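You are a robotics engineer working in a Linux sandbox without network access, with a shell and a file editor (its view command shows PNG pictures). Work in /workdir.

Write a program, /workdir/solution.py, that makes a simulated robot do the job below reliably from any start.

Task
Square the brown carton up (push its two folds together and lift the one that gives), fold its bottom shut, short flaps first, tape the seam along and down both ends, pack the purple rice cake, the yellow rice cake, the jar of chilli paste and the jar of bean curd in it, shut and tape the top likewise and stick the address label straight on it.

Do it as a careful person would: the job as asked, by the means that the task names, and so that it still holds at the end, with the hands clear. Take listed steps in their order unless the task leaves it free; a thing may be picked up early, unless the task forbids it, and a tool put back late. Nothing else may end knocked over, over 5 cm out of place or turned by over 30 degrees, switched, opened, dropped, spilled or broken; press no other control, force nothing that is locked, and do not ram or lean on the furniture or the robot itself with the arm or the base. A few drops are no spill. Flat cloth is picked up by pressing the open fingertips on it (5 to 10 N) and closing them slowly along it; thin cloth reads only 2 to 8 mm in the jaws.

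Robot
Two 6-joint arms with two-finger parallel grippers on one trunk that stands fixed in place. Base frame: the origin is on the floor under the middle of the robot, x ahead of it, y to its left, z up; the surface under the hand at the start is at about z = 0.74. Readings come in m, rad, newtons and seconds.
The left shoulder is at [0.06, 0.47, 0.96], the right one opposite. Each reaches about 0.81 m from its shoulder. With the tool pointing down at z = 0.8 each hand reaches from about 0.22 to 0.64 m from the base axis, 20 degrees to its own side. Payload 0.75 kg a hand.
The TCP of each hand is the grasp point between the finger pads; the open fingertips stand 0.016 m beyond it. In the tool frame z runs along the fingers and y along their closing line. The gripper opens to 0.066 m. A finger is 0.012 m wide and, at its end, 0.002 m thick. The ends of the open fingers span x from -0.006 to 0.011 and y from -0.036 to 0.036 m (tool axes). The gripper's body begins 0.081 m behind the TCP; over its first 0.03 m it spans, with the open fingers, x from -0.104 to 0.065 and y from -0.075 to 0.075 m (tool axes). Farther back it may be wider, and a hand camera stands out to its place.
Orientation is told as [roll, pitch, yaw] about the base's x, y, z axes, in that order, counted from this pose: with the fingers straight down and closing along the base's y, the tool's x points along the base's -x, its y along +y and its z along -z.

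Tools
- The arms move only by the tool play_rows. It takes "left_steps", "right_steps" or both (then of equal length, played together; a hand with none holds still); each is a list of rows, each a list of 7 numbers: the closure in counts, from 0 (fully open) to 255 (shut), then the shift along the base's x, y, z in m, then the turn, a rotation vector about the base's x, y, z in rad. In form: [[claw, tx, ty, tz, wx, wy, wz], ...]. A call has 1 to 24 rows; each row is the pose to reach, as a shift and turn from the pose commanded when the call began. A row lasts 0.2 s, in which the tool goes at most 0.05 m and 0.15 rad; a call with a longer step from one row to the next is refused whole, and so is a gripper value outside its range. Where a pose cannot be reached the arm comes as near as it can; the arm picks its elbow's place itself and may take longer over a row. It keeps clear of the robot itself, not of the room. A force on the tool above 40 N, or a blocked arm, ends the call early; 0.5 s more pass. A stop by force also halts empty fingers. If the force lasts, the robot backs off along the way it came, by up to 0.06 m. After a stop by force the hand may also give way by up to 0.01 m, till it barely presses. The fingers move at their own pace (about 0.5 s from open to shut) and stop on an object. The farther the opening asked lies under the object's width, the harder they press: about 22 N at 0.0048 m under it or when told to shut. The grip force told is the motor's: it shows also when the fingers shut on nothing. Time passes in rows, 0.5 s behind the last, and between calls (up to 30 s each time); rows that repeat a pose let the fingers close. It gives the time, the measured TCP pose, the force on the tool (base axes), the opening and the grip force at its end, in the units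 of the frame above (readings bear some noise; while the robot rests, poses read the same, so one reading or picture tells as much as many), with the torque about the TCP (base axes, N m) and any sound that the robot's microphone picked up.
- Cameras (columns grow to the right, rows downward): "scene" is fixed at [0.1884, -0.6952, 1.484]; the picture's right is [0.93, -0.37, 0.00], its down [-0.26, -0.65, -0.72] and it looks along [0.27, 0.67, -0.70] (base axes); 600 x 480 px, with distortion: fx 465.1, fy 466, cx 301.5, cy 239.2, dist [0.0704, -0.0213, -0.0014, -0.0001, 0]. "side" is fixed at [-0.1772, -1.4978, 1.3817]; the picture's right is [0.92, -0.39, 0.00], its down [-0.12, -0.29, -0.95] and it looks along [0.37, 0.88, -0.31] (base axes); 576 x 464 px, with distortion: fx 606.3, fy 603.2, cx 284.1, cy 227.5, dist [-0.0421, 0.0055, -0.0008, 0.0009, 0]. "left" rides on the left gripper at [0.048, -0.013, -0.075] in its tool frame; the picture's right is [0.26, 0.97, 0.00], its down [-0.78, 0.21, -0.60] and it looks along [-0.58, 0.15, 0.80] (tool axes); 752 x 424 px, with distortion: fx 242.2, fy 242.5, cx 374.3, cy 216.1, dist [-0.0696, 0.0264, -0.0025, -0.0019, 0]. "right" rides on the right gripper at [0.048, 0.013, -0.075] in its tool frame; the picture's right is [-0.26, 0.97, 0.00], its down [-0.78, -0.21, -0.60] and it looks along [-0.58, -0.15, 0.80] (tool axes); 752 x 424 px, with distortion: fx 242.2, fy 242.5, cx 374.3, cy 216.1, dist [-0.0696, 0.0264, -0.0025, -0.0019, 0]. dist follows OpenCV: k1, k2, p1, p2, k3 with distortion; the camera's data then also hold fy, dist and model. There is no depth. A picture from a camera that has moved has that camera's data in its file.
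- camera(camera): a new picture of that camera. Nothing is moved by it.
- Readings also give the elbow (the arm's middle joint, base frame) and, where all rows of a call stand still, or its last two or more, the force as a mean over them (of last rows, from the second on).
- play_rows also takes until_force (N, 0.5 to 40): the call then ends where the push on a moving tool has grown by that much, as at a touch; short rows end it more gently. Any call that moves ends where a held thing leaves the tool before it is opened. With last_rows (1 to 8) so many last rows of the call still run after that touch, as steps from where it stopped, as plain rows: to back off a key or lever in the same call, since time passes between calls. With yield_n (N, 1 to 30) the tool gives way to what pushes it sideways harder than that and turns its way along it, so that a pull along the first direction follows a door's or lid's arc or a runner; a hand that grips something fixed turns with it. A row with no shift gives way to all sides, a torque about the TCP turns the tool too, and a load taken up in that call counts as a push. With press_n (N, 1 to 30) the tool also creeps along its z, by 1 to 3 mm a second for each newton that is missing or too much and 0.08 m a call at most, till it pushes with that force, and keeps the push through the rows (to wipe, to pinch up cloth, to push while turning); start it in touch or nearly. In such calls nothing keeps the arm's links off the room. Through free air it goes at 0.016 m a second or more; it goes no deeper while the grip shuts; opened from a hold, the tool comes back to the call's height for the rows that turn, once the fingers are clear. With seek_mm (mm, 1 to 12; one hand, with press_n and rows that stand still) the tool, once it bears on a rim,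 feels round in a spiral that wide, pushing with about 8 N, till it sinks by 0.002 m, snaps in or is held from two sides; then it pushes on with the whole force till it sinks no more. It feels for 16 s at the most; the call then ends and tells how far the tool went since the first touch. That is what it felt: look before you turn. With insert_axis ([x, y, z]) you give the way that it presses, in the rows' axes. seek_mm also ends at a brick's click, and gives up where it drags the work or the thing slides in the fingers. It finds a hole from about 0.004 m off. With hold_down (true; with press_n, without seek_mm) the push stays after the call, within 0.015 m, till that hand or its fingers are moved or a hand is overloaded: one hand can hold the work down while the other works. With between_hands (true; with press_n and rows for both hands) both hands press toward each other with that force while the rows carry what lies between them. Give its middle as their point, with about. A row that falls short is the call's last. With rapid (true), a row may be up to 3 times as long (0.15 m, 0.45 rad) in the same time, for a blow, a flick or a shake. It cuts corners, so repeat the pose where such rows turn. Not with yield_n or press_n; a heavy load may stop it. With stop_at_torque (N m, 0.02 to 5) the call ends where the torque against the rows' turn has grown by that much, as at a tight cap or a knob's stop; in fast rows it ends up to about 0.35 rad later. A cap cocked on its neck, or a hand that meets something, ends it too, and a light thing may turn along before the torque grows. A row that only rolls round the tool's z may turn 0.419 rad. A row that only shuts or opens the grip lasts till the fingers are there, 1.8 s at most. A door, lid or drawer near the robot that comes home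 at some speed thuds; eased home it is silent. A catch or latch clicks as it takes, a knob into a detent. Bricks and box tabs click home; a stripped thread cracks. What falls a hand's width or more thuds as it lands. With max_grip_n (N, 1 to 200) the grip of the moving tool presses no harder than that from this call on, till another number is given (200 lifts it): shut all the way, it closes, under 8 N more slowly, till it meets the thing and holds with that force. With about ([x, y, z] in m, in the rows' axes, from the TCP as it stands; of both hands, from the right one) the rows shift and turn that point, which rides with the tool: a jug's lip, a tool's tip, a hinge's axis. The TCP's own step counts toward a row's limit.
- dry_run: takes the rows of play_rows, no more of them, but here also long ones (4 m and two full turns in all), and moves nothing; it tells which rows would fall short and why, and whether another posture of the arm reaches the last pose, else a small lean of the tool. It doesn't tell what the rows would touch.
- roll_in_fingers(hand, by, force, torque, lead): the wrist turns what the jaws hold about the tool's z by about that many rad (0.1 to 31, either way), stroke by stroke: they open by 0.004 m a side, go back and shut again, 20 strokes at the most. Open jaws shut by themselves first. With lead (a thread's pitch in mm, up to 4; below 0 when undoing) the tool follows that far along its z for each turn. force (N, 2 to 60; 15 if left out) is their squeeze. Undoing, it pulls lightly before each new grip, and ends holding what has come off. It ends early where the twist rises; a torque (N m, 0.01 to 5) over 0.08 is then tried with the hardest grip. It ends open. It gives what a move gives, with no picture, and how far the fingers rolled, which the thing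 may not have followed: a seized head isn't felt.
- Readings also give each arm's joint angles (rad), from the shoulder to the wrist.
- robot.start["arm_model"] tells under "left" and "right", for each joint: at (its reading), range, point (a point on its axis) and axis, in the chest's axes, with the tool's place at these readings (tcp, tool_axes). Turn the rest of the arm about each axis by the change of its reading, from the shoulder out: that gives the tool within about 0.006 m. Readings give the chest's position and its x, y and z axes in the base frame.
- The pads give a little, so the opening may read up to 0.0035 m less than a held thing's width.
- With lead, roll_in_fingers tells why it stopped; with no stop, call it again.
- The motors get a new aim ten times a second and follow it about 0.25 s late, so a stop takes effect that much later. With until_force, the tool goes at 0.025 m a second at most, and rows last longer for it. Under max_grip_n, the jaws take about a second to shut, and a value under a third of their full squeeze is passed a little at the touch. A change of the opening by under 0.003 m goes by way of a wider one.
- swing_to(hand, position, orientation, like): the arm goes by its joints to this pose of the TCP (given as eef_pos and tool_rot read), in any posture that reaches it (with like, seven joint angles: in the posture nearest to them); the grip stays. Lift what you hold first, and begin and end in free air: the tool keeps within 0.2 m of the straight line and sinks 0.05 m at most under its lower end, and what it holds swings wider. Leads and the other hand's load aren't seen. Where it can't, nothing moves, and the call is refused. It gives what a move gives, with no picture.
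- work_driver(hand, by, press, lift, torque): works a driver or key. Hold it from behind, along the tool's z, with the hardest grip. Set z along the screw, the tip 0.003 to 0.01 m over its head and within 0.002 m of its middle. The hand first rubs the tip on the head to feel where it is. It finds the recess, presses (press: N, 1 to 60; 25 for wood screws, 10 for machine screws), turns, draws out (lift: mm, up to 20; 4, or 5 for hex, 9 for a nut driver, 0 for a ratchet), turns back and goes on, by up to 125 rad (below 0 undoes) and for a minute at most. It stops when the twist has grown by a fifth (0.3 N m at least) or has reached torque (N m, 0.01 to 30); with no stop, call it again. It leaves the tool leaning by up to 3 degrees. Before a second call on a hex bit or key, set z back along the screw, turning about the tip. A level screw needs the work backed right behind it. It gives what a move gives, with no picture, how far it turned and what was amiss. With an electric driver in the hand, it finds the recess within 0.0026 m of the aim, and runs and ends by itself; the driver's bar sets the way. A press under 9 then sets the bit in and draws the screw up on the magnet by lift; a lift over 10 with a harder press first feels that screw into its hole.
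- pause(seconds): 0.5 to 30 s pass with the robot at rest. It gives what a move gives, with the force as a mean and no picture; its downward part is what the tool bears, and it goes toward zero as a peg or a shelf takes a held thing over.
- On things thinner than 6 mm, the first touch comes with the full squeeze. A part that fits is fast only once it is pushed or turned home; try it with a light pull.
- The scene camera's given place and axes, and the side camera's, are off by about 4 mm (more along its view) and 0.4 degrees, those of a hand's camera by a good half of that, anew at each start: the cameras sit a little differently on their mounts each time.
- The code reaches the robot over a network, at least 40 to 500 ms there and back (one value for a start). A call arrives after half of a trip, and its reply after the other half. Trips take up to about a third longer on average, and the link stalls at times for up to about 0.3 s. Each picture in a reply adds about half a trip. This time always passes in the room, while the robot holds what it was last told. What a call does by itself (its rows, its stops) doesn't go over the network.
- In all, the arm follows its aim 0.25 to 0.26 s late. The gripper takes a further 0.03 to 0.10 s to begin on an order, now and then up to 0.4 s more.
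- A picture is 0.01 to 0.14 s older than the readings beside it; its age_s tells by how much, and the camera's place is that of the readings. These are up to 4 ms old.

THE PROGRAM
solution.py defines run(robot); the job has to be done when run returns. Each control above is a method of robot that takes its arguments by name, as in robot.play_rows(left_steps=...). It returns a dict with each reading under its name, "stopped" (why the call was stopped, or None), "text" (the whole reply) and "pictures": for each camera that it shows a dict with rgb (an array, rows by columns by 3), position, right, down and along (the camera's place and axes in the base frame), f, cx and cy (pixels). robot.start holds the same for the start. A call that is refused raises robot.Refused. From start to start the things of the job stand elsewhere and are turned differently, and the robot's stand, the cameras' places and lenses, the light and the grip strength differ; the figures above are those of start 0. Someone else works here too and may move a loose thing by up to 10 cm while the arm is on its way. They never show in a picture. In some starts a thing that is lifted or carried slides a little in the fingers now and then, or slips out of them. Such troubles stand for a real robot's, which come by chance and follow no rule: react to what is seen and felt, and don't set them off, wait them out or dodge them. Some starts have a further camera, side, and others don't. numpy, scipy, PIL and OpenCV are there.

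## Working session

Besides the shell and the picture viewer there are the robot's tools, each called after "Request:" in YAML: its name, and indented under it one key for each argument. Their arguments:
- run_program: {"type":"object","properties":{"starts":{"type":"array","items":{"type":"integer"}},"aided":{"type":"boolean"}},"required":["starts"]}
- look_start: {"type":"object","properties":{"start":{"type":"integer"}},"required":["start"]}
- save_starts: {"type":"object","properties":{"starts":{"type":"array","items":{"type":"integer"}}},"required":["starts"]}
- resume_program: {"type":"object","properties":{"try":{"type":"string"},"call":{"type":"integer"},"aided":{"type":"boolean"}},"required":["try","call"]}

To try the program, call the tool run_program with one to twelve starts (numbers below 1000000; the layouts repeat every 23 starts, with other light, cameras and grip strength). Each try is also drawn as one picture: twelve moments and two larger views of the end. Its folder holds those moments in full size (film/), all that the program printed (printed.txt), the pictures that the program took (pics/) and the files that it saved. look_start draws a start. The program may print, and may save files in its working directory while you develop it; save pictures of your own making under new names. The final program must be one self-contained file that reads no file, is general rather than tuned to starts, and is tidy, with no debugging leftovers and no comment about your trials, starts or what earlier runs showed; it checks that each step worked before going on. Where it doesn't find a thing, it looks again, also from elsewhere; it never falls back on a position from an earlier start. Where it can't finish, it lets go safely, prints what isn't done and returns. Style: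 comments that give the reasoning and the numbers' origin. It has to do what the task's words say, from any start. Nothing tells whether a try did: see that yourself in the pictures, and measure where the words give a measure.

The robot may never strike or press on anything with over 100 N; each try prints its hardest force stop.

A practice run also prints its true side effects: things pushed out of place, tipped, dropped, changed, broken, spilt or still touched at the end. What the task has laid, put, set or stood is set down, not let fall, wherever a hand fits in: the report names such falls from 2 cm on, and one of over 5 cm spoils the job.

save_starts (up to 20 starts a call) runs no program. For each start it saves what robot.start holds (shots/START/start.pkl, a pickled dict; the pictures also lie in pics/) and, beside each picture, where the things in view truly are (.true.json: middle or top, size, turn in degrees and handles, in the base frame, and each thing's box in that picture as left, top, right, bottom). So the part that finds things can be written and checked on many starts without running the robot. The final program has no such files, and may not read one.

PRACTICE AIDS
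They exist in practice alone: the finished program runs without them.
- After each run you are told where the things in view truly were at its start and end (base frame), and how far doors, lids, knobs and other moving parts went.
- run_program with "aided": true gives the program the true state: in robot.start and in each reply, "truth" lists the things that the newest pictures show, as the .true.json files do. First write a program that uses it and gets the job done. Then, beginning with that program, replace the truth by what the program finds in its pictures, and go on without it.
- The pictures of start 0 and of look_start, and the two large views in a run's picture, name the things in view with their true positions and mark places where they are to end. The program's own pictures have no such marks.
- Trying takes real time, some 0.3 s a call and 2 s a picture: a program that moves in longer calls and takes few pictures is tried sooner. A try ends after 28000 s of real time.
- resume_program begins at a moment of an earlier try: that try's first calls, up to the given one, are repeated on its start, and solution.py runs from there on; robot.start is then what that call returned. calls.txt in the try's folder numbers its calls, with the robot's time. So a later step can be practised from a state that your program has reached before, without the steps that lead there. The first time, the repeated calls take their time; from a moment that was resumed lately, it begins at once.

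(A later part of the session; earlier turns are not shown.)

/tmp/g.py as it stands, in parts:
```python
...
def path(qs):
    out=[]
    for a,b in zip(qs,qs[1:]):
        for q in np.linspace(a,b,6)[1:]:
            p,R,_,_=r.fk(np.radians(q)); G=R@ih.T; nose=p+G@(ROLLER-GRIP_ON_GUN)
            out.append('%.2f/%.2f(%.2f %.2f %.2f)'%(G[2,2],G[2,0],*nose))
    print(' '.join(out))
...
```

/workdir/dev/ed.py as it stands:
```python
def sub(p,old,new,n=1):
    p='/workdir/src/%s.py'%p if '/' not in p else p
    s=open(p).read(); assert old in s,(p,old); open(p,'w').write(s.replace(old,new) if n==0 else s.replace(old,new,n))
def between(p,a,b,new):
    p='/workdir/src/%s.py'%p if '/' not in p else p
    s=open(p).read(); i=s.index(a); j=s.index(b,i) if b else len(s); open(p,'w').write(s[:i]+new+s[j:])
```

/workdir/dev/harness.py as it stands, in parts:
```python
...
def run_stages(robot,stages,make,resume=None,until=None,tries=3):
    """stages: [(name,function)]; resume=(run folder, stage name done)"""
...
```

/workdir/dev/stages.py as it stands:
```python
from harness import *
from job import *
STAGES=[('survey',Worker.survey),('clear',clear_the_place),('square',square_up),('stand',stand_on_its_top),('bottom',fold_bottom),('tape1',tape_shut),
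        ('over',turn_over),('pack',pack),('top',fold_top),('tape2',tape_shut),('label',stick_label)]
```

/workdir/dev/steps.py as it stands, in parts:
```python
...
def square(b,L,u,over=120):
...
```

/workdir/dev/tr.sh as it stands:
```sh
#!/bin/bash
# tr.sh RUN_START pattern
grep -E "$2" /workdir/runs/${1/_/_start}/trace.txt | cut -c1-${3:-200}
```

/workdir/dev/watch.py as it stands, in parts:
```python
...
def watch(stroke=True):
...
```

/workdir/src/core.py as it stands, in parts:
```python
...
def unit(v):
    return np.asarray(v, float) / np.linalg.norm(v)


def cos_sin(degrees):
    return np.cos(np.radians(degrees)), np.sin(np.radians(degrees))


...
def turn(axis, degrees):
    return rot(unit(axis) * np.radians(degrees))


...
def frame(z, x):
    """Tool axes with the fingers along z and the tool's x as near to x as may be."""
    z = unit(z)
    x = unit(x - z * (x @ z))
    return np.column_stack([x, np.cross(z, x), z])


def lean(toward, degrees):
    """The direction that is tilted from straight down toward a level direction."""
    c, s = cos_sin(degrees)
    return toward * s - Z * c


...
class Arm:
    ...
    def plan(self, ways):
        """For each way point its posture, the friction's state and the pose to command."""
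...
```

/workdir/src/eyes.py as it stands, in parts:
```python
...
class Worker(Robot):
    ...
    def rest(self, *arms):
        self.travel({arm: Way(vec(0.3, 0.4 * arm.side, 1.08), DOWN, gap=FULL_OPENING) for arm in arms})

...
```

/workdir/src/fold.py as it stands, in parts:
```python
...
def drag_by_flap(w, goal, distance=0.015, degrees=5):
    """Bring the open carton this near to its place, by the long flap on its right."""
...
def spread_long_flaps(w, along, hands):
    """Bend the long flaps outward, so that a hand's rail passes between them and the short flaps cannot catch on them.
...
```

Request:
run_program:
  starts: [1,12,14,8,10,13]
  aided: true

```text
start 1: the program ran to its end; ended at 353 s after 218 calls; force stops 0; side effects: pc carton front bottom is still touched; picture: runs/078_start1/film.png
truly, at the start (base frame, m): brown carton middle [0.49, -0.014, 0.742], turned -104.0 degrees; purple rice cake middle [0.335, 0.185, 0.758], turned -87.0 degrees; brown carton inside top [0.442, -0.001, 0.828], turned -104.0 degrees; yellow rice cake middle [0.326, 0.344, 0.758], turned 178.0 degrees; jar of chilli paste middle [0.465, 0.172, 0.769], turned -90.0 degrees; jar of bean curd middle [0.539, 0.163, 0.769], turned -117.0 degrees; address label middle [0.515, 0.285, 0.815], turned -90.0 degrees; brown carton back bottom flap middle [0.352, -0.154, 0.752], turned to 0.0 degrees (shut 90.0, open 0.0); brown carton front bottom flap middle [0.394, 0.011, 0.742], turned to 0.0 degrees (shut 90.0, open 0.0); brown carton right bottom flap middle [0.347, -0.189, 0.745], turned to -0.0 degrees (shut 90.0, open 0.0); brown carton left bottom flap middle [0.406, 0.044, 0.749], turned to 0.0 degrees (shut 90.0, open 0.0);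 brown carton back wall middle [0.447, -0.178, 0.752], turned to 178.0 degrees (shut 90.0, open 0.0); brown carton right wall middle [0.439, -0.213, 0.745], turned to 2.0 degrees (shut 90.0, open 0.0); brown carton left wall middle [0.498, 0.02, 0.749], turned to 2.0 degrees (shut 90.0, open 0.0); label feeder middle [0.541, 0.285, 0.777], turned -90.0 degrees; brown carton back top flap middle [0.543, -0.203, 0.752], turned to 0.0 degrees (shut 90.0, open 0.0)
truly, at the end (base frame, m): brown carton middle [0.233, 0.116, 0.806], turned -88.0 degrees; purple rice cake middle [0.446, 0.442, 0.758], turned -95.0 degrees; brown carton inside top [0.23, 0.115, 0.906], turned -88.0 degrees; yellow rice cake middle [0.326, 0.344, 0.758], turned 178.0 degrees; jar of chilli paste middle [0.303, 0.486, 0.769], turned -12.0 degrees; jar of bean curd middle [0.58, 0.441, 0.769], turned -88.0 degrees; address label middle [0.515, 0.285, 0.815], turned -90.0 degrees; brown carton back bottom flap middle [0.222, 0.001, 0.981], turned to -25.2 degrees (shut 90.0, open 0.0); brown carton back wall middle [0.297, 0.003, 0.92], turned to 131.9 degrees (shut 90.0, open 0.0); brown carton back top flap middle [0.385, 0.006, 0.875], turned to -1.0 degrees (shut 90.0, open 0.0); brown carton right bottom flap middle [0.184, -0.064, 0.905], turned to 0.5 degrees (shut 90.0, open 0.0); brown carton left bottom flap middle [0.178, 0.176, 0.908], turned to 2.9 degrees (shut 90.0, open 0.0); brown carton right wall middle [0.268, -0.062, 0.861], turned to 48.1 degrees (shut 90.0, open 0.0); brown carton left wall middle [0.263, 0.181, 0.865], turned to 48.1 degrees (shut 90.0, open 0.0); brown carton front bottom flap middle [0.143, 0.113, 0.844], turned to -11.5 degrees (shut 90.0, open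 0.0); brown carton right top flap middle [0.352, -0.059, 0.817], turned to 1.2 degrees (shut 90.0, open 0.0)
truly, parts that move: brown carton back bottom flap turns from 90 (shut) to 0 (open) degrees: 0 at the start, -53.1 to 0.9 on the way, -25.2 at the end; brown carton front bottom flap turns from 90 (shut) to 0 (open) degrees: 0 at the start, -27.5 to 0.2 on the way, -11.5 at the end; brown carton right bottom flap turns from 90 (shut) to 0 (open) degrees: -0 at the start, -0.2 to 6.2 on the way, 0.5 at the end; brown carton left bottom flap turns from 90 (shut) to 0 (open) degrees: 0 at the start, -1.5 to 15.1 on the way, 2.9 at the end; brown carton back wall turns from 90 (shut) to 0 (open) degrees: 178 at the start, 45 to 178 on the way, 131.9 at the end; brown carton right wall turns from 90 (shut) to 0 (open) degrees: 2 at the start, 2 to 135 on the way, 48.1 at the end; brown carton left wall turns from 90 (shut) to 0 (open) degrees: 2 at the start, 2 to 135 on the way, 48.1 at the end; brown carton back top flap turns from 90 (shut) to 0 (open) degrees: 0 at the start, -2.7 to 0.2 on the way, -1 at the end
survey@7 clear@39  118 (part_the_layers:89) the carton's layers did not part
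square@143 stand@166  299 (fit_carton:261) the carton does not look as it should
 299 carton fit FAILED [  0.386  -0.075 -82.3     9.549  -0.367  -0.671 -11.479 -31.044] {'name': 'brown carton', 'centre': [0.233, 0.116, 0.806], 'size': [0.24, 0.111, 0.004], 'yaw': -88.0, 'tilt': 28, 'foot_top_z': [0.777, 0.835]} bbf=-25 btf=-1 bw=132 fbf=-12 lbf=3 lw=48 rbf=1 rtf=1 rw=48
 299 FAILED in bottom  fold:127 eyes:293 eyes:261
 320 (fit_carton:261) the carton does not look as it should
 320 carton fit FAILED [  0.386  -0.075 -82.3     9.549  -0.367  -0.671 -11.479 -31.044] {'name': 'brown carton', 'centre': [0.233, 0.116, 0.806], 'size': [0.24, 0.111, 0.004], 'yaw': -88.0, 'tilt': 28, 'foot_top_z': [0.777, 0.834]} bbf=-25 btf=-1 bw=132 fbf=-12 lbf=3 lw=48 rbf=1 rtf=1 rw=48
 320 FAILED in bottom  fold:127 eyes:293 eyes:261
 341 (fit_carton:261) the carton does not look as it should
 341 carton fit FAILED [  0.386  -0.075 -82.3     9.549  -0.367  -0.671 -11.479 -31.044] {'name': 'brown carton', 'centre': [0.233, 0.116, 0.806], 'size': [0.24, 0.111, 0.004], 'yaw': -88.0, 'tilt': 28, 'foot_top_z': [0.777, 0.834]} bbf=-25 btf=-1 bw=132 fbf=-12 lbf=3 lw=48 rbf=0 rtf=1 rw=48
 341 FAILED in bottom  fold:127 eyes:293 eyes:261

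start 12: the program ran to its end; ended at 343 s after 205 calls; force stops 0; side effects: none; picture: runs/078_start12/film.png
truly, at the start (base frame, m): brown carton middle [0.268, -0.081, 0.742], turned -84.0 degrees; purple rice cake middle [0.284, 0.106, 0.758], turned -84.0 degrees; brown carton inside top [0.219, -0.086, 0.828], turned -84.0 degrees; yellow rice cake middle [0.315, 0.249, 0.758], turned 160.0 degrees; jar of chilli paste middle [0.469, 0.104, 0.769], turned -98.0 degrees; jar of bean curd middle [0.545, -0.028, 0.769], turned -179.0 degrees; address label middle [0.549, 0.219, 0.815], turned -93.0 degrees; brown carton left top flap middle [0.359, -0.037, 0.749], turned to 0.0 degrees (shut 90.0, open 0.0); brown carton front top flap middle [0.367, -0.071, 0.742], turned to 0.0 degrees (shut 90.0, open 0.0); brown carton left wall middle [0.265, -0.046, 0.749], turned to 2.0 degrees (shut 90.0, open 0.0); brown carton back top flap middle [0.383, -0.24, 0.752], turned to 0.0 degrees (shut 90.0, open 0.0); brown carton left bottom flap middle [0.17, -0.056, 0.749], turned to 0.0 degrees (shut 90.0, open 0.0); brown carton back wall middle [0.285, -0.25, 0.752], turned to 178.0 degrees (shut 90.0, open 0.0); brown carton front bottom flap middle [0.17, -0.091, 0.742], turned to 0.0 degrees (shut 90.0, open 0.0); brown carton right top flap middle [0.383, -0.276, 0.745], turned to -0.0 degrees (shut 90.0, open 0.0); brown carton right wall middle [0.289, -0.285, 0.745], turned to 2.0 degrees (shut 90.0, open 0.0)
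truly, at the end (base frame, m): brown carton middle [0.416, -0.206, 0.881], turned 17.0 degrees; purple rice cake middle [0.5, 0.381, 0.758], turned 62.0 degrees; brown carton inside top [0.392, -0.123, 0.931], turned 17.0 degrees; yellow rice cake middle [0.315, 0.249, 0.758], turned 160.0 degrees; jar of chilli paste middle [0.406, 0.313, 0.769], turned -131.0 degrees; jar of bean curd middle [0.409, 0.219, 0.769], turned -150.0 degrees; address label middle [0.549, 0.219, 0.815], turned -93.0 degrees; brown carton left bottom flap middle [0.3, -0.153, 0.976], turned to -1.4 degrees (shut 90.0, open 0.0); brown carton front bottom flap middle [0.42, -0.217, 0.979], turned to -15.7 degrees (shut 90.0, open 0.0); brown carton back bottom flap middle [0.417, -0.019, 0.978], turned to -18.5 degrees (shut 90.0, open 0.0); brown carton left wall middle [0.301, -0.153, 0.881], turned to 71.6 degrees (shut 90.0, open 0.0); brown carton back wall middle [0.42, -0.032, 0.881], turned to 108.4 degrees (shut 90.0, open 0.0); brown carton right bottom flap middle [0.535, -0.085, 0.976], turned to 0.5 degrees (shut 90.0, open 0.0); brown carton left top flap middle [0.301, -0.153, 0.787], turned to -0.0 degrees (shut 90.0, open 0.0); brown carton right wall middle [0.535, -0.085, 0.881], turned to 71.6 degrees (shut 90.0, open 0.0); brown carton front top flap middle [0.416, -0.205, 0.783], turned to 1.5 degrees (shut 90.0, open 0.0)
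truly, parts that move: brown carton left top flap turns from 90 (shut) to 0 (open) degrees: 0 at the start, 0 to 0.1 on the way, -0 at the end; brown carton front top flap turns from 90 (shut) to 0 (open) degrees: 0 at the start, 0 to 1.5 on the way, 1.5 at the end; brown carton left wall turns from 90 (shut) to 0 (open) degrees: 2 at the start, 2 to 135 on the way, 71.6 at the end; brown carton back top flap turns from 90 (shut) to 0 (open) degrees: 0 at the start, -1.2 to 1.5 on the way, -1.1 at the end; brown carton left bottom flap turns from 90 (shut) to 0 (open) degrees: 0 at the start, -1.8 to 11.9 on the way, -1.4 at the end; brown carton back wall turns from 90 (shut) to 0 (open) degrees: 178 at the start, 45 to 178 on the way, 108.4 at the end; brown carton front bottom flap turns from 90 (shut) to 0 (open) degrees: 0 at the start, -42.3 to 0.1 on the way, -15.7 at the end; brown carton right top flap turns from 90 (shut) to 0 (open) degrees: -0 at the start, -0.1 to 0.3 on the way, -0.1 at the end
survey@7 clear@41 square@112 stand@128  256 (fit_carton:261) the carton does not look as it should
 256 carton fit FAILED [  0.396  -0.08  -90.541  10.347  -1.497   0.477 -19.176 -25.878] {'name': 'brown carton', 'centre': [0.332, -0.145, 0.881], 'size': [0.24, 0.111, 0.004], 'yaw': -3.0, 'tilt': 90, 'foot_top_z': [0.826, 0.937]} bbf=-18 bw=124 fbf=-16 ftf=1 lbf=1 ltf=-0 lw=56 rbf=0 rw=56
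 256 FAILED in bottom  fold:127 eyes:293 eyes:261
 275 (fit_carton:261) the carton does not look as it should
 275 carton fit FAILED [  0.396  -0.08  -90.541  10.347  -1.497   0.477 -19.176 -25.878] {'name': 'brown carton', 'centre': [0.332, -0.145, 0.881], 'size': [0.24, 0.111, 0.004], 'yaw': -3.0, 'tilt': 90, 'foot_top_z': [0.826, 0.937]} bbf=-18 bw=124 fbf=-16 ftf=1 lbf=1 ltf=-0 lw=56 rbf=0 rw=56
 275 FAILED in bottom  fold:127 eyes:293 eyes:261
 298 carton [ 0.372 -0.059] [-128.  -35.   12.   -6.   -1.  -19.] 368/0.60 true u92 v-64 yaw-55 tilt90 bbf=-18 bw=124 fbf=-16 ftf=1 lbf=1 ltf=-0 lw=56 rbf=0 rw=56
 329 (fit_carton:261) the carton does not look as it should
 329 carton fit FAILED [  0.39   -0.08  -90.    -34.984  11.573  -5.735  -1.077 -18.503] {'name': 'brown carton', 'centre': [0.416, -0.206, 0.881], 'size': [0.24, 0.111, 0.004], 'yaw': 17.0, 'tilt': 90, 'foot_top_z': [0.826, 0.937]} bbf=-18 bw=108 fbf=-16 ftf=2 lbf=-1 ltf=-0 lw=72 rbf=0 rw=72
 329 FAILED in bottom  fold:128 fold:77 eyes:293 eyes:261

start 14: the program ran to its end; ended at 356 s after 197 calls; force stops 0; side effects: pc carton right bottom is still touched; picture: runs/078_start14/film.png
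truly, at the start (base frame, m): brown carton middle [0.369, -0.099, 0.742], turned -96.0 degrees; purple rice cake middle [0.296, 0.112, 0.758], turned 103.0 degrees; brown carton inside top [0.319, -0.094, 0.828], turned -96.0 degrees; yellow rice cake middle [0.406, 0.332, 0.758], turned 145.0 degrees; jar of chilli paste middle [0.331, 0.205, 0.769], turned -95.0 degrees; jar of bean curd middle [0.616, 0.048, 0.769], turned 50.0 degrees; address label middle [0.56, 0.173, 0.815], turned -64.0 degrees; brown carton left wall middle [0.372, -0.064, 0.749], turned to 2.0 degrees (shut 90.0, open 0.0); brown carton left top flap middle [0.467, -0.074, 0.749], turned to 0.0 degrees (shut 90.0, open 0.0); brown carton front top flap middle [0.467, -0.109, 0.742], turned to 0.0 degrees (shut 90.0, open 0.0); brown carton left bottom flap middle [0.278, -0.055, 0.749], turned to 0.0 degrees (shut 90.0, open 0.0); brown carton front bottom flap middle [0.27, -0.089, 0.742], turned to 0.0 degrees (shut 90.0, open 0.0); brown carton back wall middle [0.352, -0.268, 0.752], turned to 178.0 degrees (shut 90.0, open 0.0); brown carton back top flap middle [0.45, -0.278, 0.752], turned to 0.0 degrees (shut 90.0, open 0.0); brown carton back bottom flap middle [0.253, -0.258, 0.752], turned to 0.0 degrees (shut 90.0, open 0.0); brown carton right wall middle [0.348, -0.304, 0.745], turned to 2.0 degrees (shut 90.0, open 0.0)
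truly, at the end (base frame, m): brown carton middle [0.376, 0.034, 0.778], turned -129.0 degrees; purple rice cake middle [0.542, 0.336, 0.758], turned -4.0 degrees; brown carton inside top [0.337, 0.044, 0.87], turned -129.0 degrees; yellow rice cake middle [0.406, 0.332, 0.758], turned 145.0 degrees; jar of chilli paste middle [0.331, 0.205, 0.769], turned -95.0 degrees; jar of bean curd middle [0.312, 0.347, 0.769], turned -24.0 degrees; address label middle [0.558, 0.175, 0.815], turned -66.0 degrees; brown carton back bottom flap middle [0.244, -0.018, 0.934], turned to -24.7 degrees (shut 90.0, open 0.0); brown carton back wall middle [0.318, -0.071, 0.903], turned to 123.9 degrees (shut 90.0, open 0.0); brown carton left bottom flap middle [0.347, 0.131, 0.875], turned to 0.9 degrees (shut 90.0, open 0.0); brown carton back top flap middle [0.396, -0.131, 0.89], turned to -0.5 degrees (shut 90.0, open 0.0); brown carton left wall middle [0.422, 0.074, 0.863], turned to 56.1 degrees (shut 90.0, open 0.0); brown carton right bottom flap middle [0.2, -0.052, 0.836], turned to 7.0 degrees (shut 90.0, open 0.0); brown carton right wall middle [0.272, -0.112, 0.819], turned to 56.1 degrees (shut 90.0, open 0.0); brown carton right top flap middle [0.347, -0.169, 0.806], turned to 0.1 degrees (shut 90.0, open 0.0); brown carton left top flap middle [0.497, 0.017, 0.849], turned to 0.1 degrees (shut 90.0, open 0.0)
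truly, parts that move: brown carton left wall turns from 90 (shut) to 0 (open) degrees: 2 at the start, 2 to 135 on the way, 56.1 at the end; brown carton left top flap turns from 90 (shut) to 0 (open) degrees: 0 at the start, 0 to 0.1 on the way, 0.1 at the end; brown carton front top flap turns from 90 (shut) to 0 (open) degrees: 0 at the start, 0 to 4.8 on the way, 0.6 at the end; brown carton left bottom flap turns from 90 (shut) to 0 (open) degrees: 0 at the start, 0 to 10.1 on the way, 0.9 at the end; brown carton front bottom flap turns from 90 (shut) to 0 (open) degrees: 0 at the start, -29.8 to 1.2 on the way, -10.5 at the end; brown carton back wall turns from 90 (shut) to 0 (open) degrees: 178 at the start, 45 to 178 on the way, 123.9 at the end; brown carton back top flap turns from 90 (shut) to 0 (open) degrees: 0 at the start, -1.5 to 0.4 on the way, -0.5 at the end; brown carton back bottom flap turns from 90 (shut) to 0 (open) degrees: 0 at the start, -52.7 to 1.6 on the way, -24.7 at the end
survey@7   44 find jar of bean curd [ 0.62  0.06 -2.42] err 1,13,0 90/1.00
clear@29 square@100 stand@120  255 route of right short by 13 mm in ['fold_bottom', 'drag_by_flap']
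 298 (fit_carton:261) the carton does not look as it should
 298 carton fit FAILED [  0.385  -0.075 -88.253   8.829   1.675  -2.273 -10.46  -26.358] {'name': 'brown carton', 'centre': [0.376, 0.034, 0.778], 'size': [0.24, 0.111, 0.004], 'yaw': -129.0, 'tilt': 13, 'foot_top_z': [0.748, 0.808]} bbf=-25 btf=-1 bw=124 lbf=1 ltf=0 lw=56 rbf=7 rtf=0 rw=56
 298 FAILED in bottom  fold:127 eyes:293 eyes:261
 320 (fit_carton:261) the carton does not look as it should
 320 carton fit FAILED [  0.385  -0.075 -88.253   8.829   1.675  -2.273 -10.46  -26.358] {'name': 'brown carton', 'centre': [0.376, 0.034, 0.778], 'size': [0.24, 0.111, 0.004], 'yaw': -129.0, 'tilt': 13, 'foot_top_z': [0.748, 0.808]} bbf=-25 btf=-0 bw=124 lbf=1 ltf=0 lw=56 rbf=7 rtf=0 rw=56
 320 FAILED in bottom  fold:127 eyes:293 eyes:261
 341 (fit_carton:261) the carton does not look as it should
 341 carton fit FAILED [  0.385  -0.075 -88.253   8.829   1.675  -2.273 -10.46  -26.358] {'name': 'brown carton', 'centre': [0.376, 0.034, 0.778], 'size': [0.24, 0.111, 0.004], 'yaw': -129.0, 'tilt': 13, 'foot_top_z': [0.748, 0.808]} bbf=-25 btf=-0 bw=124 lbf=1 ltf=0 lw=56 rbf=7 rtf=0 rw=56
 341 FAILED in bottom  fold:127 eyes:293 eyes:261

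start 8: the program ran to its end; ended at 1196 s after 686 calls; force stops 0; side effects: none; picture: runs/078_start8/film.png
truly, at the start (base frame, m): brown carton middle [0.486, -0.086, 0.742], turned -77.0 degrees; purple rice cake middle [0.391, 0.144, 0.758], turned -69.0 degrees; brown carton inside top [0.438, -0.097, 0.828], turned -77.0 degrees; yellow rice cake middle [0.368, 0.337, 0.758], turned 72.0 degrees; jar of chilli paste middle [0.59, 0.142, 0.769], turned -113.0 degrees; jar of bean curd middle [0.683, 0.15, 0.769], turned -138.0 degrees; address label middle [0.53, 0.271, 0.815], turned -85.0 degrees; label feeder middle [0.556, 0.274, 0.777], turned -85.0 degrees; brown carton left bottom flap middle [0.386, -0.072, 0.749], turned to 0.0 degrees (shut 90.0, open 0.0); brown carton front bottom flap middle [0.39, -0.107, 0.742], turned to 0.0 degrees (shut 90.0, open 0.0); brown carton left wall middle [0.479, -0.051, 0.749], turned to 2.0 degrees (shut 90.0, open 0.0); brown carton back bottom flap middle [0.427, -0.273, 0.752], turned to 0.0 degrees (shut 90.0, open 0.0); brown carton left top flap middle [0.571, -0.031, 0.749], turned to 0.0 degrees (shut 90.0, open 0.0); brown carton front top flap middle [0.583, -0.064, 0.742], turned to 0.0 degrees (shut 90.0, open 0.0); brown carton right bottom flap middle [0.438, -0.306, 0.745], turned to -0.0 degrees (shut 90.0, open 0.0); brown carton back wall middle [0.523, -0.252, 0.752], turned to 178.0 degrees (shut 90.0, open 0.0)
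truly, at the end (base frame, m): brown carton middle [0.343, -0.114, 0.881], turned -30.0 degrees; purple rice cake middle [0.365, 0.239, 0.758], turned -120.0 degrees; brown carton inside top [0.386, -0.039, 0.931], turned -30.0 degrees; yellow rice cake middle [0.368, 0.337, 0.758], turned 72.0 degrees; jar of chilli paste middle [0.59, 0.142, 0.769], turned -113.0 degrees; jar of bean curd middle [0.466, 0.424, 0.769], turned -128.0 degrees; address label middle [0.53, 0.271, 0.815], turned -85.0 degrees; brown carton right bottom flap middle [0.458, -0.079, 0.933], turned to 90.0 degrees (shut 90.0, open 0.0); brown carton left bottom flap middle [0.32, -0.002, 0.93], turned to 94.6 degrees (shut 90.0, open 0.0); brown carton right wall middle [0.495, -0.102, 0.881], turned to 87.7 degrees (shut 90.0, open 0.0); brown carton left wall middle [0.284, 0.021, 0.881], turned to 87.7 degrees (shut 90.0, open 0.0); brown carton front bottom flap middle [0.364, -0.077, 0.937], turned to 90.2 degrees (shut 90.0, open 0.0); brown carton back bottom flap middle [0.414, -0.005, 0.937], turned to 90.3 degrees (shut 90.0, open 0.0); brown carton back wall middle [0.436, 0.033, 0.881], turned to 92.3 degrees (shut 90.0, open 0.0); brown carton right top flap middle [0.494, -0.102, 0.787], turned to -0.0 degrees (shut 90.0, open 0.0); brown carton left top flap middle [0.284, 0.021, 0.787], turned to 0.0 degrees (shut 90.0, open 0.0)
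truly, parts that move: brown carton left bottom flap turns from 90 (shut) to 0 (open) degrees: 0 at the start, 0 to 157.4 on the way, 94.6 at the end; brown carton front bottom flap turns from 90 (shut) to 0 (open) degrees: 0 at the start, -42 to 90.4 on the way, 90.2 at the end; brown carton left wall turns from 90 (shut) to 0 (open) degrees: 2 at the start, 2 to 135 on the way, 87.7 at the end; brown carton back bottom flap turns from 90 (shut) to 0 (open) degrees: 0 at the start, -47.3 to 90.3 on the way, 90.3 at the end; brown carton left top flap turns from 90 (shut) to 0 (open) degrees: 0 at the start, 0 to 0 on the way, 0 at the end; brown carton front top flap turns from 90 (shut) to 0 (open) degrees: 0 at the start, -0.5 to 1.5 on the way, -0.5 at the end; brown carton right bottom flap turns from 90 (shut) to 0 (open) degrees: -0 at the start, -0.9 to 146.1 on the way, 90 at the end; brown carton back wall turns from 90 (shut) to 0 (open) degrees: 178 at the start, 45 to 178 on the way, 92.3 at the end
survey@7 clear@31  107 (part_the_layers:89) the carton's layers did not part
 159 (part_the_layers:89) the carton's layers did not part
 194 (part_the_layers:89) the carton's layers did not part
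 287 (part_the_layers:89) the carton's layers did not part
square@252 stand@266 bottom@339  595 find tape gun [ 0.5  -0.49 27.11] err 24,21,3 131/0.87
 598 find tape gun [ 0.49 -0.49 27.92] err 15,23,4 95/0.76
 605 find tape gun [ 0.48 -0.49 28.44] err 12,23,4 136/0.96
 783 bare ['-122,-12', '122,-12', '122,-30']
 783 (tape_shut:265) the tape leaves a part of the seam bare
 783 FAILED in tape1  tape:265
 809 find tape gun [ 0.5  -0.49 29.81] err 17,20,4 117/0.84
 812 find tape gun [ 0.5  -0.49 30.6 ] err 14,23,5 99/0.80
 816 find tape gun [ 0.5  -0.49 29.99] err 12,23,4 134/0.96
 990 bare ['-122,-12']
 990 (tape_shut:265) the tape leaves a part of the seam bare
 990 FAILED in tape1  tape:265
1015 find tape gun [ 0.5  -0.49 29.77] err 18,20,4 117/0.84
1019 find tape gun [ 0.49 -0.49 30.13] err 12,22,4 132/0.96
1191 bare ['-122,-12']
1191 (tape_shut:265) the tape leaves a part of the seam bare
1191 FAILED in tape1  tape:265

start 10: the program ran to its end; ended at 347 s after 196 calls; force stops 0; side effects: none; picture: runs/078_start10/film.png
truly, at the start (base frame, m): brown carton middle [0.286, -0.052, 0.742], turned -91.0 degrees; purple rice cake middle [0.361, 0.18, 0.758], turned -172.0 degrees; brown carton inside top [0.236, -0.051, 0.828], turned -91.0 degrees; yellow rice cake middle [0.242, 0.286, 0.758], turned 37.0 degrees; jar of chilli paste middle [0.552, 0.039, 0.769], turned -95.0 degrees; jar of bean curd middle [0.466, 0.121, 0.769], turned -85.0 degrees; address label middle [0.511, 0.249, 0.815], turned -66.0 degrees; brown carton left top flap middle [0.382, -0.019, 0.749], turned to 0.0 degrees (shut 90.0, open 0.0); brown carton front top flap middle [0.385, -0.054, 0.742], turned to 0.0 degrees (shut 90.0, open 0.0);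 brown carton left wall middle [0.287, -0.017, 0.749], turned to 2.0 degrees (shut 90.0, open 0.0); label feeder middle [0.534, 0.259, 0.777], turned -66.0 degrees; brown carton back top flap middle [0.381, -0.224, 0.752], turned to 0.0 degrees (shut 90.0, open 0.0); brown carton back wall middle [0.282, -0.222, 0.752], turned to 178.0 degrees (shut 90.0, open 0.0); brown carton left bottom flap middle [0.192, -0.015, 0.749], turned to 0.0 degrees (shut 90.0, open 0.0); brown carton right top flap middle [0.376, -0.259, 0.745], turned to -0.0 degrees (shut 90.0, open 0.0); brown carton right wall middle [0.282, -0.257, 0.745], turned to 2.0 degrees (shut 90.0, open 0.0)
truly, at the end (base frame, m): brown carton middle [0.328, -0.14, 0.881], turned -18.0 degrees; purple rice cake middle [0.379, 0.34, 0.758], turned 122.0 degrees; brown carton inside top [0.355, -0.057, 0.931], turned -18.0 degrees; yellow rice cake middle [0.456, 0.447, 0.758], turned -118.0 degrees; jar of chilli paste middle [0.321, 0.42, 0.769], turned -125.0 degrees; jar of bean curd middle [0.375, 0.22, 0.769], turned -123.0 degrees; address label middle [0.511, 0.249, 0.815], turned -66.0 degrees; brown carton front bottom flap middle [0.324, -0.152, 0.978], turned to -17.1 degrees (shut 90.0, open 0.0); brown carton left bottom flap middle [0.28, -0.046, 0.976], turned to 0.8 degrees (shut 90.0, open 0.0); brown carton back bottom flap middle [0.466, -0.016, 0.978], turned to -19.6 degrees (shut 90.0, open 0.0); brown carton right bottom flap middle [0.509, -0.123, 0.976], turned to 1.0 degrees (shut 90.0, open 0.0); brown carton left wall middle [0.279, -0.046, 0.881], turned to 57.0 degrees (shut 90.0, open 0.0); brown carton back wall middle [0.461, -0.029, 0.881], turned to 123.0 degrees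 (shut 90.0, open 0.0); brown carton right wall middle [0.51, -0.123, 0.881], turned to 57.0 degrees (shut 90.0, open 0.0); brown carton front top flap middle [0.328, -0.139, 0.783], turned to 0.9 degrees (shut 90.0, open 0.0); brown carton left top flap middle [0.279, -0.046, 0.787], turned to 0.2 degrees (shut 90.0, open 0.0)
truly, parts that move: brown carton left top flap turns from 90 (shut) to 0 (open) degrees: 0 at the start, 0 to 0.2 on the way, 0.2 at the end; brown carton front top flap turns from 90 (shut) to 0 (open) degrees: 0 at the start, 0 to 0.9 on the way, 0.9 at the end; brown carton left wall turns from 90 (shut) to 0 (open) degrees: 2 at the start, 2 to 99.5 on the way, 57 at the end; brown carton back top flap turns from 90 (shut) to 0 (open) degrees: 0 at the start, 0 to 0.3 on the way, -0 at the end; brown carton back wall turns from 90 (shut) to 0 (open) degrees: 178 at the start, 45 to 178 on the way, 123 at the end; brown carton left bottom flap turns from 90 (shut) to 0 (open) degrees: 0 at the start, -2.3 to 13.1 on the way, 0.8 at the end; brown carton right top flap turns from 90 (shut) to 0 (open) degrees: -0 at the start, -0 to 0.1 on the way, 0 at the end; brown carton right wall turns from 90 (shut) to 0 (open) degrees: 2 at the start, 2 to 135 on the way, 57 at the end
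survey@7 clear@55 square@124 stand@144  286 (fit_carton:261) the carton does not look as it should
 286 carton fit FAILED [  0.402  -0.082 -86.71   10.628  -1.953  -0.981 -20.8   -30.447] {'name': 'brown carton', 'centre': [0.328, -0.14, 0.881], 'size': [0.24, 0.111, 0.004], 'yaw': -18.0, 'tilt': 90, 'foot_top_z': [0.826, 0.937]} bbf=-20 bw=123 fbf=-17 ftf=1 lbf=1 ltf=0 lw=57 rbf=1 rw=57
 286 FAILED in bottom  fold:127 eyes:293 eyes:261
 309 (fit_carton:261) the carton does not look as it should
 309 carton fit FAILED [  0.402  -0.082 -86.71   10.628  -1.953  -0.981 -20.8   -30.447] {'name': 'brown carton', 'centre': [0.328, -0.14, 0.881], 'size': [0.24, 0.111, 0.004], 'yaw': -18.0, 'tilt': 90, 'foot_top_z': [0.826, 0.937]} bbf=-20 bw=123 fbf=-17 ftf=1 lbf=1 ltf=0 lw=57 rbf=1 rw=57
 309 FAILED in bottom  fold:127 eyes:293 eyes:261
 333 (fit_carton:261) the carton does not look as it should
 333 carton fit FAILED [  0.402  -0.082 -86.71   10.628  -1.953  -0.981 -20.8   -30.447] {'name': 'brown carton', 'centre': [0.328, -0.14, 0.881], 'size': [0.24, 0.111, 0.004], 'yaw': -18.0, 'tilt': 90, 'foot_top_z': [0.826, 0.937]} bbf=-20 bw=123 fbf=-17 ftf=1 lbf=1 ltf=0 lw=57 rbf=1 rw=57
 333 FAILED in bottom  fold:127 eyes:293 eyes:261

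start 13: the program ran to its end; ended at 442 s after 241 calls; force stops 0; side effects: none; picture: runs/078_start13/film.png
truly, at the start (base frame, m): brown carton middle [0.441, -0.014, 0.742], turned -83.0 degrees; purple rice cake middle [0.27, 0.199, 0.758], turned 12.0 degrees; brown carton inside top [0.392, -0.021, 0.828], turned -83.0 degrees; yellow rice cake middle [0.38, 0.374, 0.758], turned -60.0 degrees; jar of chilli paste middle [0.399, 0.171, 0.769], turned -7.0 degrees; jar of bean curd middle [0.602, 0.141, 0.769], turned -151.0 degrees; address label middle [0.541, 0.32, 0.815], turned -81.0 degrees; brown carton left bottom flap middle [0.342, 0.008, 0.749], turned to 0.0 degrees (shut 90.0, open 0.0); label feeder middle [0.567, 0.324, 0.777], turned -81.0 degrees; brown carton front bottom flap middle [0.343, -0.027, 0.742], turned to 0.0 degrees (shut 90.0, open 0.0); brown carton back bottom flap middle [0.364, -0.195, 0.752], turned to 0.0 degrees (shut 90.0, open 0.0); brown carton left wall middle [0.437, 0.02, 0.749], turned to 2.0 degrees (shut 90.0, open 0.0); brown carton right bottom flap middle [0.373, -0.23, 0.745], turned to -0.0 degrees (shut 90.0, open 0.0); brown carton back wall middle [0.463, -0.183, 0.752], turned to 178.0 degrees (shut 90.0, open 0.0); brown carton left top flap middle [0.531, 0.032, 0.749], turned to 0.0 degrees (shut 90.0, open 0.0); brown carton right wall middle [0.467, -0.218, 0.745], turned to 2.0 degrees (shut 90.0, open 0.0)
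truly, at the end (base frame, m): brown carton middle [0.345, -0.255, 0.881], turned -18.0 degrees; purple rice cake middle [0.327, 0.459, 0.758], turned 122.0 degrees; brown carton inside top [0.372, -0.173, 0.931], turned -18.0 degrees; yellow rice cake middle [0.383, 0.373, 0.758], turned -55.0 degrees; jar of chilli paste middle [0.388, 0.182, 0.769], turned -8.0 degrees; jar of bean curd middle [0.602, 0.141, 0.769], turned -151.0 degrees; address label middle [0.541, 0.32, 0.815], turned -81.0 degrees; brown carton left bottom flap middle [0.303, -0.17, 0.976], turned to 3.1 degrees (shut 90.0, open 0.0); brown carton front bottom flap middle [0.341, -0.268, 0.978], turned to -17.8 degrees (shut 90.0, open 0.0); brown carton back bottom flap middle [0.495, -0.14, 0.975], turned to -27.5 degrees (shut 90.0, open 0.0); brown carton left wall middle [0.302, -0.168, 0.881], turned to 51.4 degrees (shut 90.0, open 0.0); brown carton right bottom flap middle [0.532, -0.245, 0.976], turned to 1.0 degrees (shut 90.0, open 0.0); brown carton back wall middle [0.489, -0.159, 0.881], turned to 128.6 degrees (shut 90.0, open 0.0); brown carton right wall middle [0.532, -0.246, 0.881], turned to 51.4 degrees (shut 90.0, open 0.0); brown carton left top flap middle [0.302, -0.168, 0.787], turned to 0.0 degrees (shut 90.0, open 0.0); brown carton front top flap middle [0.345, -0.255, 0.783], turned to 0.3 degrees (shut 90.0, open 0.0)
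truly, parts that move: brown carton left bottom flap turns from 90 (shut) to 0 (open) degrees: 0 at the start, -1.2 to 14.4 on the way, 3.1 at the end; brown carton front bottom flap turns from 90 (shut) to 0 (open) degrees: 0 at the start, -47.9 to 1.2 on the way, -17.8 at the end; brown carton back bottom flap turns from 90 (shut) to 0 (open) degrees: 0 at the start, -55.7 to 1.6 on the way, -27.5 at the end; brown carton left wall turns from 90 (shut) to 0 (open) degrees: 2 at the start, 2 to 135 on the way, 51.4 at the end; brown carton right bottom flap turns from 90 (shut) to 0 (open) degrees: -0 at the start, -3.5 to 13.6 on the way, 1 at the end; brown carton back wall turns from 90 (shut) to 0 (open) degrees: 178 at the start, 45 to 178 on the way, 128.6 at the end; brown carton left top flap turns from 90 (shut) to 0 (open) degrees: 0 at the start, 0 to 0 on the way, 0 at the end; brown carton right wall turns from 90 (shut) to 0 (open) degrees: 2 at the start, 2 to 135 on the way, 51.4 at the end
survey@7   25 find purple rice cake [  0.28   0.26 -73.67] err -2,-21,5 47/0.78
clear@23   99 find flat carton [  0.42  -0.07 -98.27] err -2,15,-0 443/0.98
 172 (overbend:172) a hand finds nothing to bear on
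 172 FAILED in square  square:202 square:172
 212 (overbend:172) a hand finds nothing to bear on
 212 FAILED in square  square:202 square:172
square@164 stand@187  376 (fit_carton:261) the carton does not look as it should
 376 carton fit FAILED [  0.407  -0.083 -80.254  10.519  -2.821  -0.623 -23.681 -29.011] {'name': 'brown carton', 'centre': [0.345, -0.255, 0.881], 'size': [0.24, 0.111, 0.004], 'yaw': -18.0, 'tilt': 90, 'foot_top_z': [0.826, 0.937]} bbf=-28 bw=129 fbf=-18 ftf=0 lbf=3 ltf=0 lw=51 rbf=1 rw=51
 376 FAILED in bottom  fold:127 eyes:293 eyes:261
 404 (fit_carton:261) the carton does not look as it should
 404 carton fit FAILED [  0.407  -0.083 -80.254  10.519  -2.821  -0.623 -23.681 -29.011] {'name': 'brown carton', 'centre': [0.345, -0.255, 0.881], 'size': [0.24, 0.111, 0.004], 'yaw': -18.0, 'tilt': 90, 'foot_top_z': [0.826, 0.937]} bbf=-28 bw=129 fbf=-18 ftf=0 lbf=3 ltf=0 lw=51 rbf=1 rw=51
 404 FAILED in bottom  fold:127 eyes:293 eyes:261
 429 (fit_carton:261) the carton does not look as it should
 429 carton fit FAILED [  0.407  -0.083 -80.254  10.519  -2.821  -0.623 -23.681 -29.011] {'name': 'brown carton', 'centre': [0.345, -0.255, 0.881], 'size': [0.24, 0.111, 0.004], 'yaw': -18.0, 'tilt': 90, 'foot_top_z': [0.826, 0.937]} bbf=-28 bw=129 fbf=-18 ftf=0 lbf=3 ltf=0 lw=51 rbf=1 rw=51
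 429 FAILED in bottom  fold:127 eyes:293 eyes:261
```

```bash
cd /workdir; python3 - <<'E'
import sys; sys.path.insert(0,'dev')
from ed import *
between('fold','def spread_long_flaps(','    start = -10 - max','''def spread_long_flaps(w):
    """Bend the long flaps outward, so that a hand's rail passes between them and the short flaps cannot catch on them.

    The hands push from within as each other's mirror image; otherwise the light carton would turn or go out of square."""
    carton = w.carton
    drag_by_flap(w, w.plan.packing)
    u, v = carton.place.u, carton.place.v

    def inside(angle, force=0.0, up=0.0):
        c, s = cos_sin(angle)
        return {arm: Way(carton.at(-0.05, arm.side * (WIDTH / 2 - 0.006), up - BOARD) + (Z * c + out * s) * 0.068,
                         frame(lean(unit(u / 2 - out), 9), turn(Z, roll) @ -out), FINGERTIP, (out * c - Z * s) * force, 0.0)
                for arm, roll in zip(w.arms, (0, -30)) for out in [v * arm.side]}

''')
between('fold','''        drag_by_flap(w, w.plan.standing, 0.025, 10)
        if max(w.carton.long) > -12:''','        if bend_short_flaps','''        if max(w.carton.long) > -12:
            spread_long_flaps(w)
        drag_by_flap(w, w.plan.standing, 0.025, 10)
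''')
between('pack','''        u, v = carton.place.u, carton.place.v
        spread''','    w.rest(w.right)','        spread_long_flaps(w)\n')
E
python3 dev/dry.py 2 12 7 | cut -c1-250
cat > solution.py <<'E'
import sys; sys.path.insert(0,'/workdir/dev')
from watch import *
def run(robot):
    watch()
    run_stages(robot,STAGES,Worker,resume=('runs/078_start12','stand'),until='bottom')
E
dev/tr.sh 078_8 'part_the' 170 | cut -c1-150 | head -48
```

```text
2 t=873 flat [  0.445  -0.205 -95.   ] 2 pack -0.075 | pick/l/feeder -12 take_label/l/slab -21
12 t=894 flat [  0.42   -0.122 -85.   ] 7 pack -0.025 |
7 t=907 flat [  0.445  -0.085 -85.   ] 12 pack -0.025 |
  86 #41 part_the_layers:59 l p470.3,75.9,841.2 e5,4,1 F-2,1,0 w30 | r p430.4,-363.0,839.5 e2,1,0 F-2,1,1 w30
  89 #45 part_the_layers:66 l p464.0,69.5,748.5 e-2,0,-1 F0,0,0 w30 | r p427.8,-365.9,749.3 e0,0,-1 F1,1,1 w30
  90 #46 part_the_layers:67 l p463.4,70.7,741.0 e-3,1,1 F-5,6,17 w29 | r p427.3,-366.2,743.7 e0,0,4 F-7,-2,26 w31
  92 #47 part_the_layers:67 l p463.1,70.8,741.3 e-3,2,0 F-4,4,14 w29 | r p426.4,-366.2,743.7 e-1,0,0 F1,1,9 w30
  93 #48 part_the_layers:69 l p464.8,69.4,741.2 e3,11,0 F-8,9,11 w29 | r p426.1,-353.1,744.6 e-1,0,-3 F-1,0,-2 w30
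  94 #49 part_the_layers:70 r p426.6,-353.0,745.1 e-1,0,-2 F0,0,-1 w30
  95 #50 part_the_layers:70 r p427.4,-352.8,747.1 e0,0,0 F-2,-1,-2 w30
  96 #51 part_the_layers:78 l p463.5,59.6,741.3 e2,2,0 F0,6,4 w30 | r p428.3,-343.4,749.8 e1,10,3 F0,-1,-1 w30
  98 #52 part_the_layers:78 l p459.4,56.1,740.9 e-3,-4,0 F4,1,5 w30 | r p432.2,-341.9,749.6 e4,2,2 F-3,-6,3 w30
 100 #53 part_the_layers:78 l p460.6,55.9,741.2 e-1,0,0 F-4,12,6 w30 | r p432.5,-341.8,749.6 e4,0,2 F-3,-8,4 w30
 101 #54 part_the_layers:85 l p460.8,55.9,741.2 e-1,0,0 F-3,15,4 w30 | r p431.4,-341.9,768.6 e3,-1,1 F0,-12,-3 w30
 102 #55 part_the_layers:85 l p460.8,55.9,741.2 e-1,0,0 F-4,22,6 w30 | r p430.3,-338.9,784.1 e2,0,2 F-2,-14,0 w30
 103 #56 part_the_layers:85 l p461.0,55.8,741.0 e-1,0,0 F2,20,11 w30 | r p431.7,-336.1,795.6 e3,1,3 F-4,-19,2 w30
 105 #57 part_the_layers:85 l p460.9,55.8,741.1 e-1,0,0 F0,15,9 w30 | r p432.0,-331.0,810.9 e3,3,4 F0,-13,2 w30
 107 #58 part_the_layers:88 l p461.3,55.7,740.9 e0,0,0 F0,0,8 w29 | r p426.4,-342.0,745.7 e-2,-1,-1 F-1,0,1 w30
 107 (part_the_layers:89) the carton's layers did not part
 136 #76 part_the_layers:59 l p471.1,72.8,841.8 e2,2,2 F-4,4,0 w30 | r p429.5,-364.1,838.1 e2,0,-2 F-3,0,1 w30
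 140 #80 part_the_layers:66 l p466.8,68.0,748.1 e-3,1,-2 F-4,2,1 w30 | r p424.7,-368.2,749.3 e-2,-1,-1 F0,0,1 w30
 141 #81 part_the_layers:66 l p469.1,65.7,746.5 e-1,-2,-3 F3,-3,-1 w30
 142 #82 part_the_layers:66 l p469.8,68.5,749.5 e0,1,-1 F1,-1,-2 w30
 144 #83 part_the_layers:67 l p470.2,69.5,741.0 e0,2,1 F-6,6,13 w29 | r p423.9,-369.0,743.8 e-3,-1,4 F-7,-2,26 w31
 145 #84 part_the_layers:67 l p469.9,69.6,741.2 e0,2,0 F-3,4,11 w29 | r p423.5,-368.8,743.7 e-4,-1,0 F-2,2,12 w30
 146 #85 part_the_layers:69 l p473.6,65.6,741.3 e5,9,0 F-4,7,4 w30 | r p422.8,-356.7,743.7 e-2,-1,-2 F1,1,-1 w30
 147 #86 part_the_layers:70 r p422.8,-356.7,743.8 e-2,-1,-2 F0,0,0 w30
 148 #87 part_the_layers:70 r p425.4,-355.0,745.8 e1,1,0 F0,0,-1 w30
 150 #88 part_the_layers:78 l p461.3,45.3,742.2 e-7,-11,1 F-1,5,0 w30 | r p424.6,-351.3,746.3 e0,5,1 F-2,-5,-2 w30
 152 #89 part_the_layers:78 l p466.7,44.4,741.5 e-1,0,0 F-4,14,4 w30 | r p427.7,-351.7,746.6 e3,0,1 F-4,-9,1 w30
 153 #90 part_the_layers:85 l p467.5,43.9,741.4 e0,0,0 F-2,13,3 w30 | r p427.3,-351.2,766.2 e2,-1,0 F-1,-10,-2 w30
 154 #91 part_the_layers:85 l p468.3,43.8,741.5 e1,-1,0 F-3,20,3 w30 | r p427.3,-349.5,781.4 e2,-1,1 F-2,-15,-1 w30
 155 #92 part_the_layers:85 l p468.3,43.6,741.4 e1,-1,0 F1,21,3 w30 | r p428.8,-347.1,793.7 e3,0,3 F-4,-20,3 w30
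 156 #93 part_the_layers:85 l p468.8,43.3,741.4 e1,-1,0 F-1,17,2 w30 | r p429.3,-342.0,809.2 e3,1,3 F-2,-14,1 w30
 159 #94 part_the_layers:88 l p469.0,42.9,741.1 e2,-1,0 F-2,1,3 w30 | r p427.1,-353.2,746.5 e2,-2,1 F0,0,1 w30
 159 (part_the_layers:89) the carton's layers did not part
 174 #103 part_the_layers:59 l p479.7,66.6,841.2 e1,-2,1 F-5,4,-1 w30 | r p428.4,-365.4,836.5 e1,0,-3 F-2,0,1 w30
 177 #107 part_the_layers:66 l p476.9,62.1,752.9 e-1,-1,3 F0,-1,1 w30 | r p426.5,-371.2,748.1 e-2,0,-2 F0,0,1 w30
 178 #108 part_the_layers:66 l p478.3,60.7,750.8 e0,-2,1 F0,-2,1 w30
 180 #109 part_the_layers:67 l p477.8,62.8,740.7 e0,0,1 F-3,2,18 w28 | r p425.5,-371.7,743.7 e-3,-1,4 F-7,-3,27 w31
 181 #110 part_the_layers:67 l p476.8,63.1,741.1 e-1,0,0 F-6,4,13 w29 | r p424.8,-371.6,743.7 e-3,-1,0 F1,1,9 w30
 182 #111 part_the_layers:69 l p479.7,61.2,741.0 e4,11,0 F-11,13,15 w28 | r p419.9,-359.9,745.7 e-6,-1,-3 F-1,0,-3 w30
 183 #112 part_the_layers:70 r p420.1,-359.6,745.9 e-6,-1,-3 F0,0,-2 w30
 184 #113 part_the_layers:70 r p430.8,-357.9,748.8 e5,1,0 F0,0,-2 w30
 185 #114 part_the_layers:70 r p426.6,-358.5,748.6 e0,0,0 F3,1,-2 w30
 187 #115 part_the_layers:78 l p479.1,54.0,741.2 e4,4,0 F0,8,14 w29 | r p425.0,-351.7,749.2 e-1,7,0 F2,-1,-1 w30
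 188 #116 part_the_layers:85 l p456.0,31.4,741.7 e-20,-23,1 F4,-3,1 w30 | r p425.7,-334.6,771.4 e-1,16,3 F0,0,-2 w30
 190 #117 part_the_layers:85 l p445.3,18.4,741.9 e-31,-36,1 F4,-4,1 w30 | r p424.8,-323.6,787.8 e-3,26,4 F0,-1,-2 w30
 191 #118 part_the_layers:85 l p427.7,3.3,742.7 e-48,-51,2 F-1,2,0 w30 | r p423.0,-310.7,800.2 e-5,37,7 F0,0,-1 w30
 192 #119 part_the_layers:85 l p438.3,12.9,743.0 e-38,-41,2 F-1,1,0 w30 | r p424.1,-311.4,814.3 e-4,33,6 F-1,0,-2 w30
 194 #120 part_the_layers:88 l p459.5,36.7,741.1 e-16,-18,0 F1,-7,4 w30 | r p429.2,-347.7,752.4 e2,4,4 F-1,1,9 w30
```

Request:
resume_program:
  try: "runs/078_start12"
  call: 128
  aided: true

```text
start 12: the program ran to its end; ended at 353 s after 86 calls; force stops 0; side effects: none; picture: runs/079_start12/film.png
truly, at the start (base frame, m): brown carton middle [0.268, -0.081, 0.742], turned -84.0 degrees; purple rice cake middle [0.284, 0.106, 0.758], turned -84.0 degrees; brown carton inside top [0.219, -0.086, 0.828], turned -84.0 degrees; yellow rice cake middle [0.315, 0.249, 0.758], turned 160.0 degrees; jar of chilli paste middle [0.469, 0.104, 0.769], turned -98.0 degrees; jar of bean curd middle [0.545, -0.028, 0.769], turned -179.0 degrees; address label middle [0.549, 0.219, 0.815], turned -93.0 degrees; brown carton left top flap middle [0.359, -0.037, 0.749], turned to 0.0 degrees (shut 90.0, open 0.0); brown carton front top flap middle [0.367, -0.071, 0.742], turned to 0.0 degrees (shut 90.0, open 0.0); brown carton left wall middle [0.265, -0.046, 0.749], turned to 2.0 degrees (shut 90.0, open 0.0); brown carton back top flap middle [0.383, -0.24, 0.752], turned to 0.0 degrees (shut 90.0, open 0.0); brown carton left bottom flap middle [0.17, -0.056, 0.749],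 turned to 0.0 degrees (shut 90.0, open 0.0); brown carton back wall middle [0.285, -0.25, 0.752], turned to 178.0 degrees (shut 90.0, open 0.0); brown carton front bottom flap middle [0.17, -0.091, 0.742], turned to 0.0 degrees (shut 90.0, open 0.0); brown carton right top flap middle [0.383, -0.276, 0.745], turned to -0.0 degrees (shut 90.0, open 0.0); brown carton right wall middle [0.289, -0.285, 0.745], turned to 2.0 degrees (shut 90.0, open 0.0)
truly, at the end (base frame, m): brown carton middle [0.336, -0.143, 0.881], turned -33.0 degrees; purple rice cake middle [0.5, 0.381, 0.758], turned 62.0 degrees; brown carton inside top [0.384, -0.071, 0.931], turned -33.0 degrees; yellow rice cake middle [0.315, 0.249, 0.758], turned 160.0 degrees; jar of chilli paste middle [0.406, 0.313, 0.769], turned -131.0 degrees; jar of bean curd middle [0.409, 0.219, 0.769], turned -150.0 degrees; address label middle [0.549, 0.219, 0.815], turned -93.0 degrees; brown carton front bottom flap middle [0.355, -0.114, 0.963], turned to 52.8 degrees (shut 90.0, open 0.0); brown carton back bottom flap middle [0.418, -0.03, 0.963], turned to 52.7 degrees (shut 90.0, open 0.0); brown carton back wall middle [0.437, -0.001, 0.881], turned to 92.2 degrees (shut 90.0, open 0.0); brown carton left bottom flap middle [0.32, -0.03, 0.93], turned to 94.2 degrees (shut 90.0, open 0.0); brown carton right bottom flap middle [0.453, -0.114, 0.931], turned to 93.1 degrees (shut 90.0, open 0.0); brown carton left wall middle [0.284, -0.006, 0.881], turned to 87.8 degrees (shut 90.0, open 0.0); brown carton front top flap middle [0.336, -0.144, 0.783], turned to -0.8 degrees (shut 90.0, open 0.0); brown carton right wall middle [0.489, -0.139, 0.881], turned to 87.8 degrees (shut 90.0, open 0.0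); brown carton back top flap middle [0.436, -0.003, 0.783], turned to 2.2 degrees (shut 90.0, open 0.0)
truly, parts that move: brown carton left top flap turns from 90 (shut) to 0 (open) degrees: 0 at the start, 0 to 0.1 on the way, -0 at the end; brown carton front top flap turns from 90 (shut) to 0 (open) degrees: 0 at the start, -3.2 to 1.2 on the way, -0.8 at the end; brown carton left wall turns from 90 (shut) to 0 (open) degrees: 2 at the start, 2 to 135 on the way, 87.8 at the end; brown carton back top flap turns from 90 (shut) to 0 (open) degrees: 0 at the start, 0 to 5.1 on the way, 2.2 at the end; brown carton left bottom flap turns from 90 (shut) to 0 (open) degrees: 0 at the start, -0.4 to 156.3 on the way, 94.2 at the end; brown carton back wall turns from 90 (shut) to 0 (open) degrees: 178 at the start, 45 to 178 on the way, 92.2 at the end; brown carton front bottom flap turns from 90 (shut) to 0 (open) degrees: 0 at the start, -62.9 to 90.4 on the way, 52.8 at the end; brown carton right top flap turns from 90 (shut) to 0 (open) degrees: -0 at the start, -0 to 0.3 on the way, 0.2 at the end
bottom@214
```

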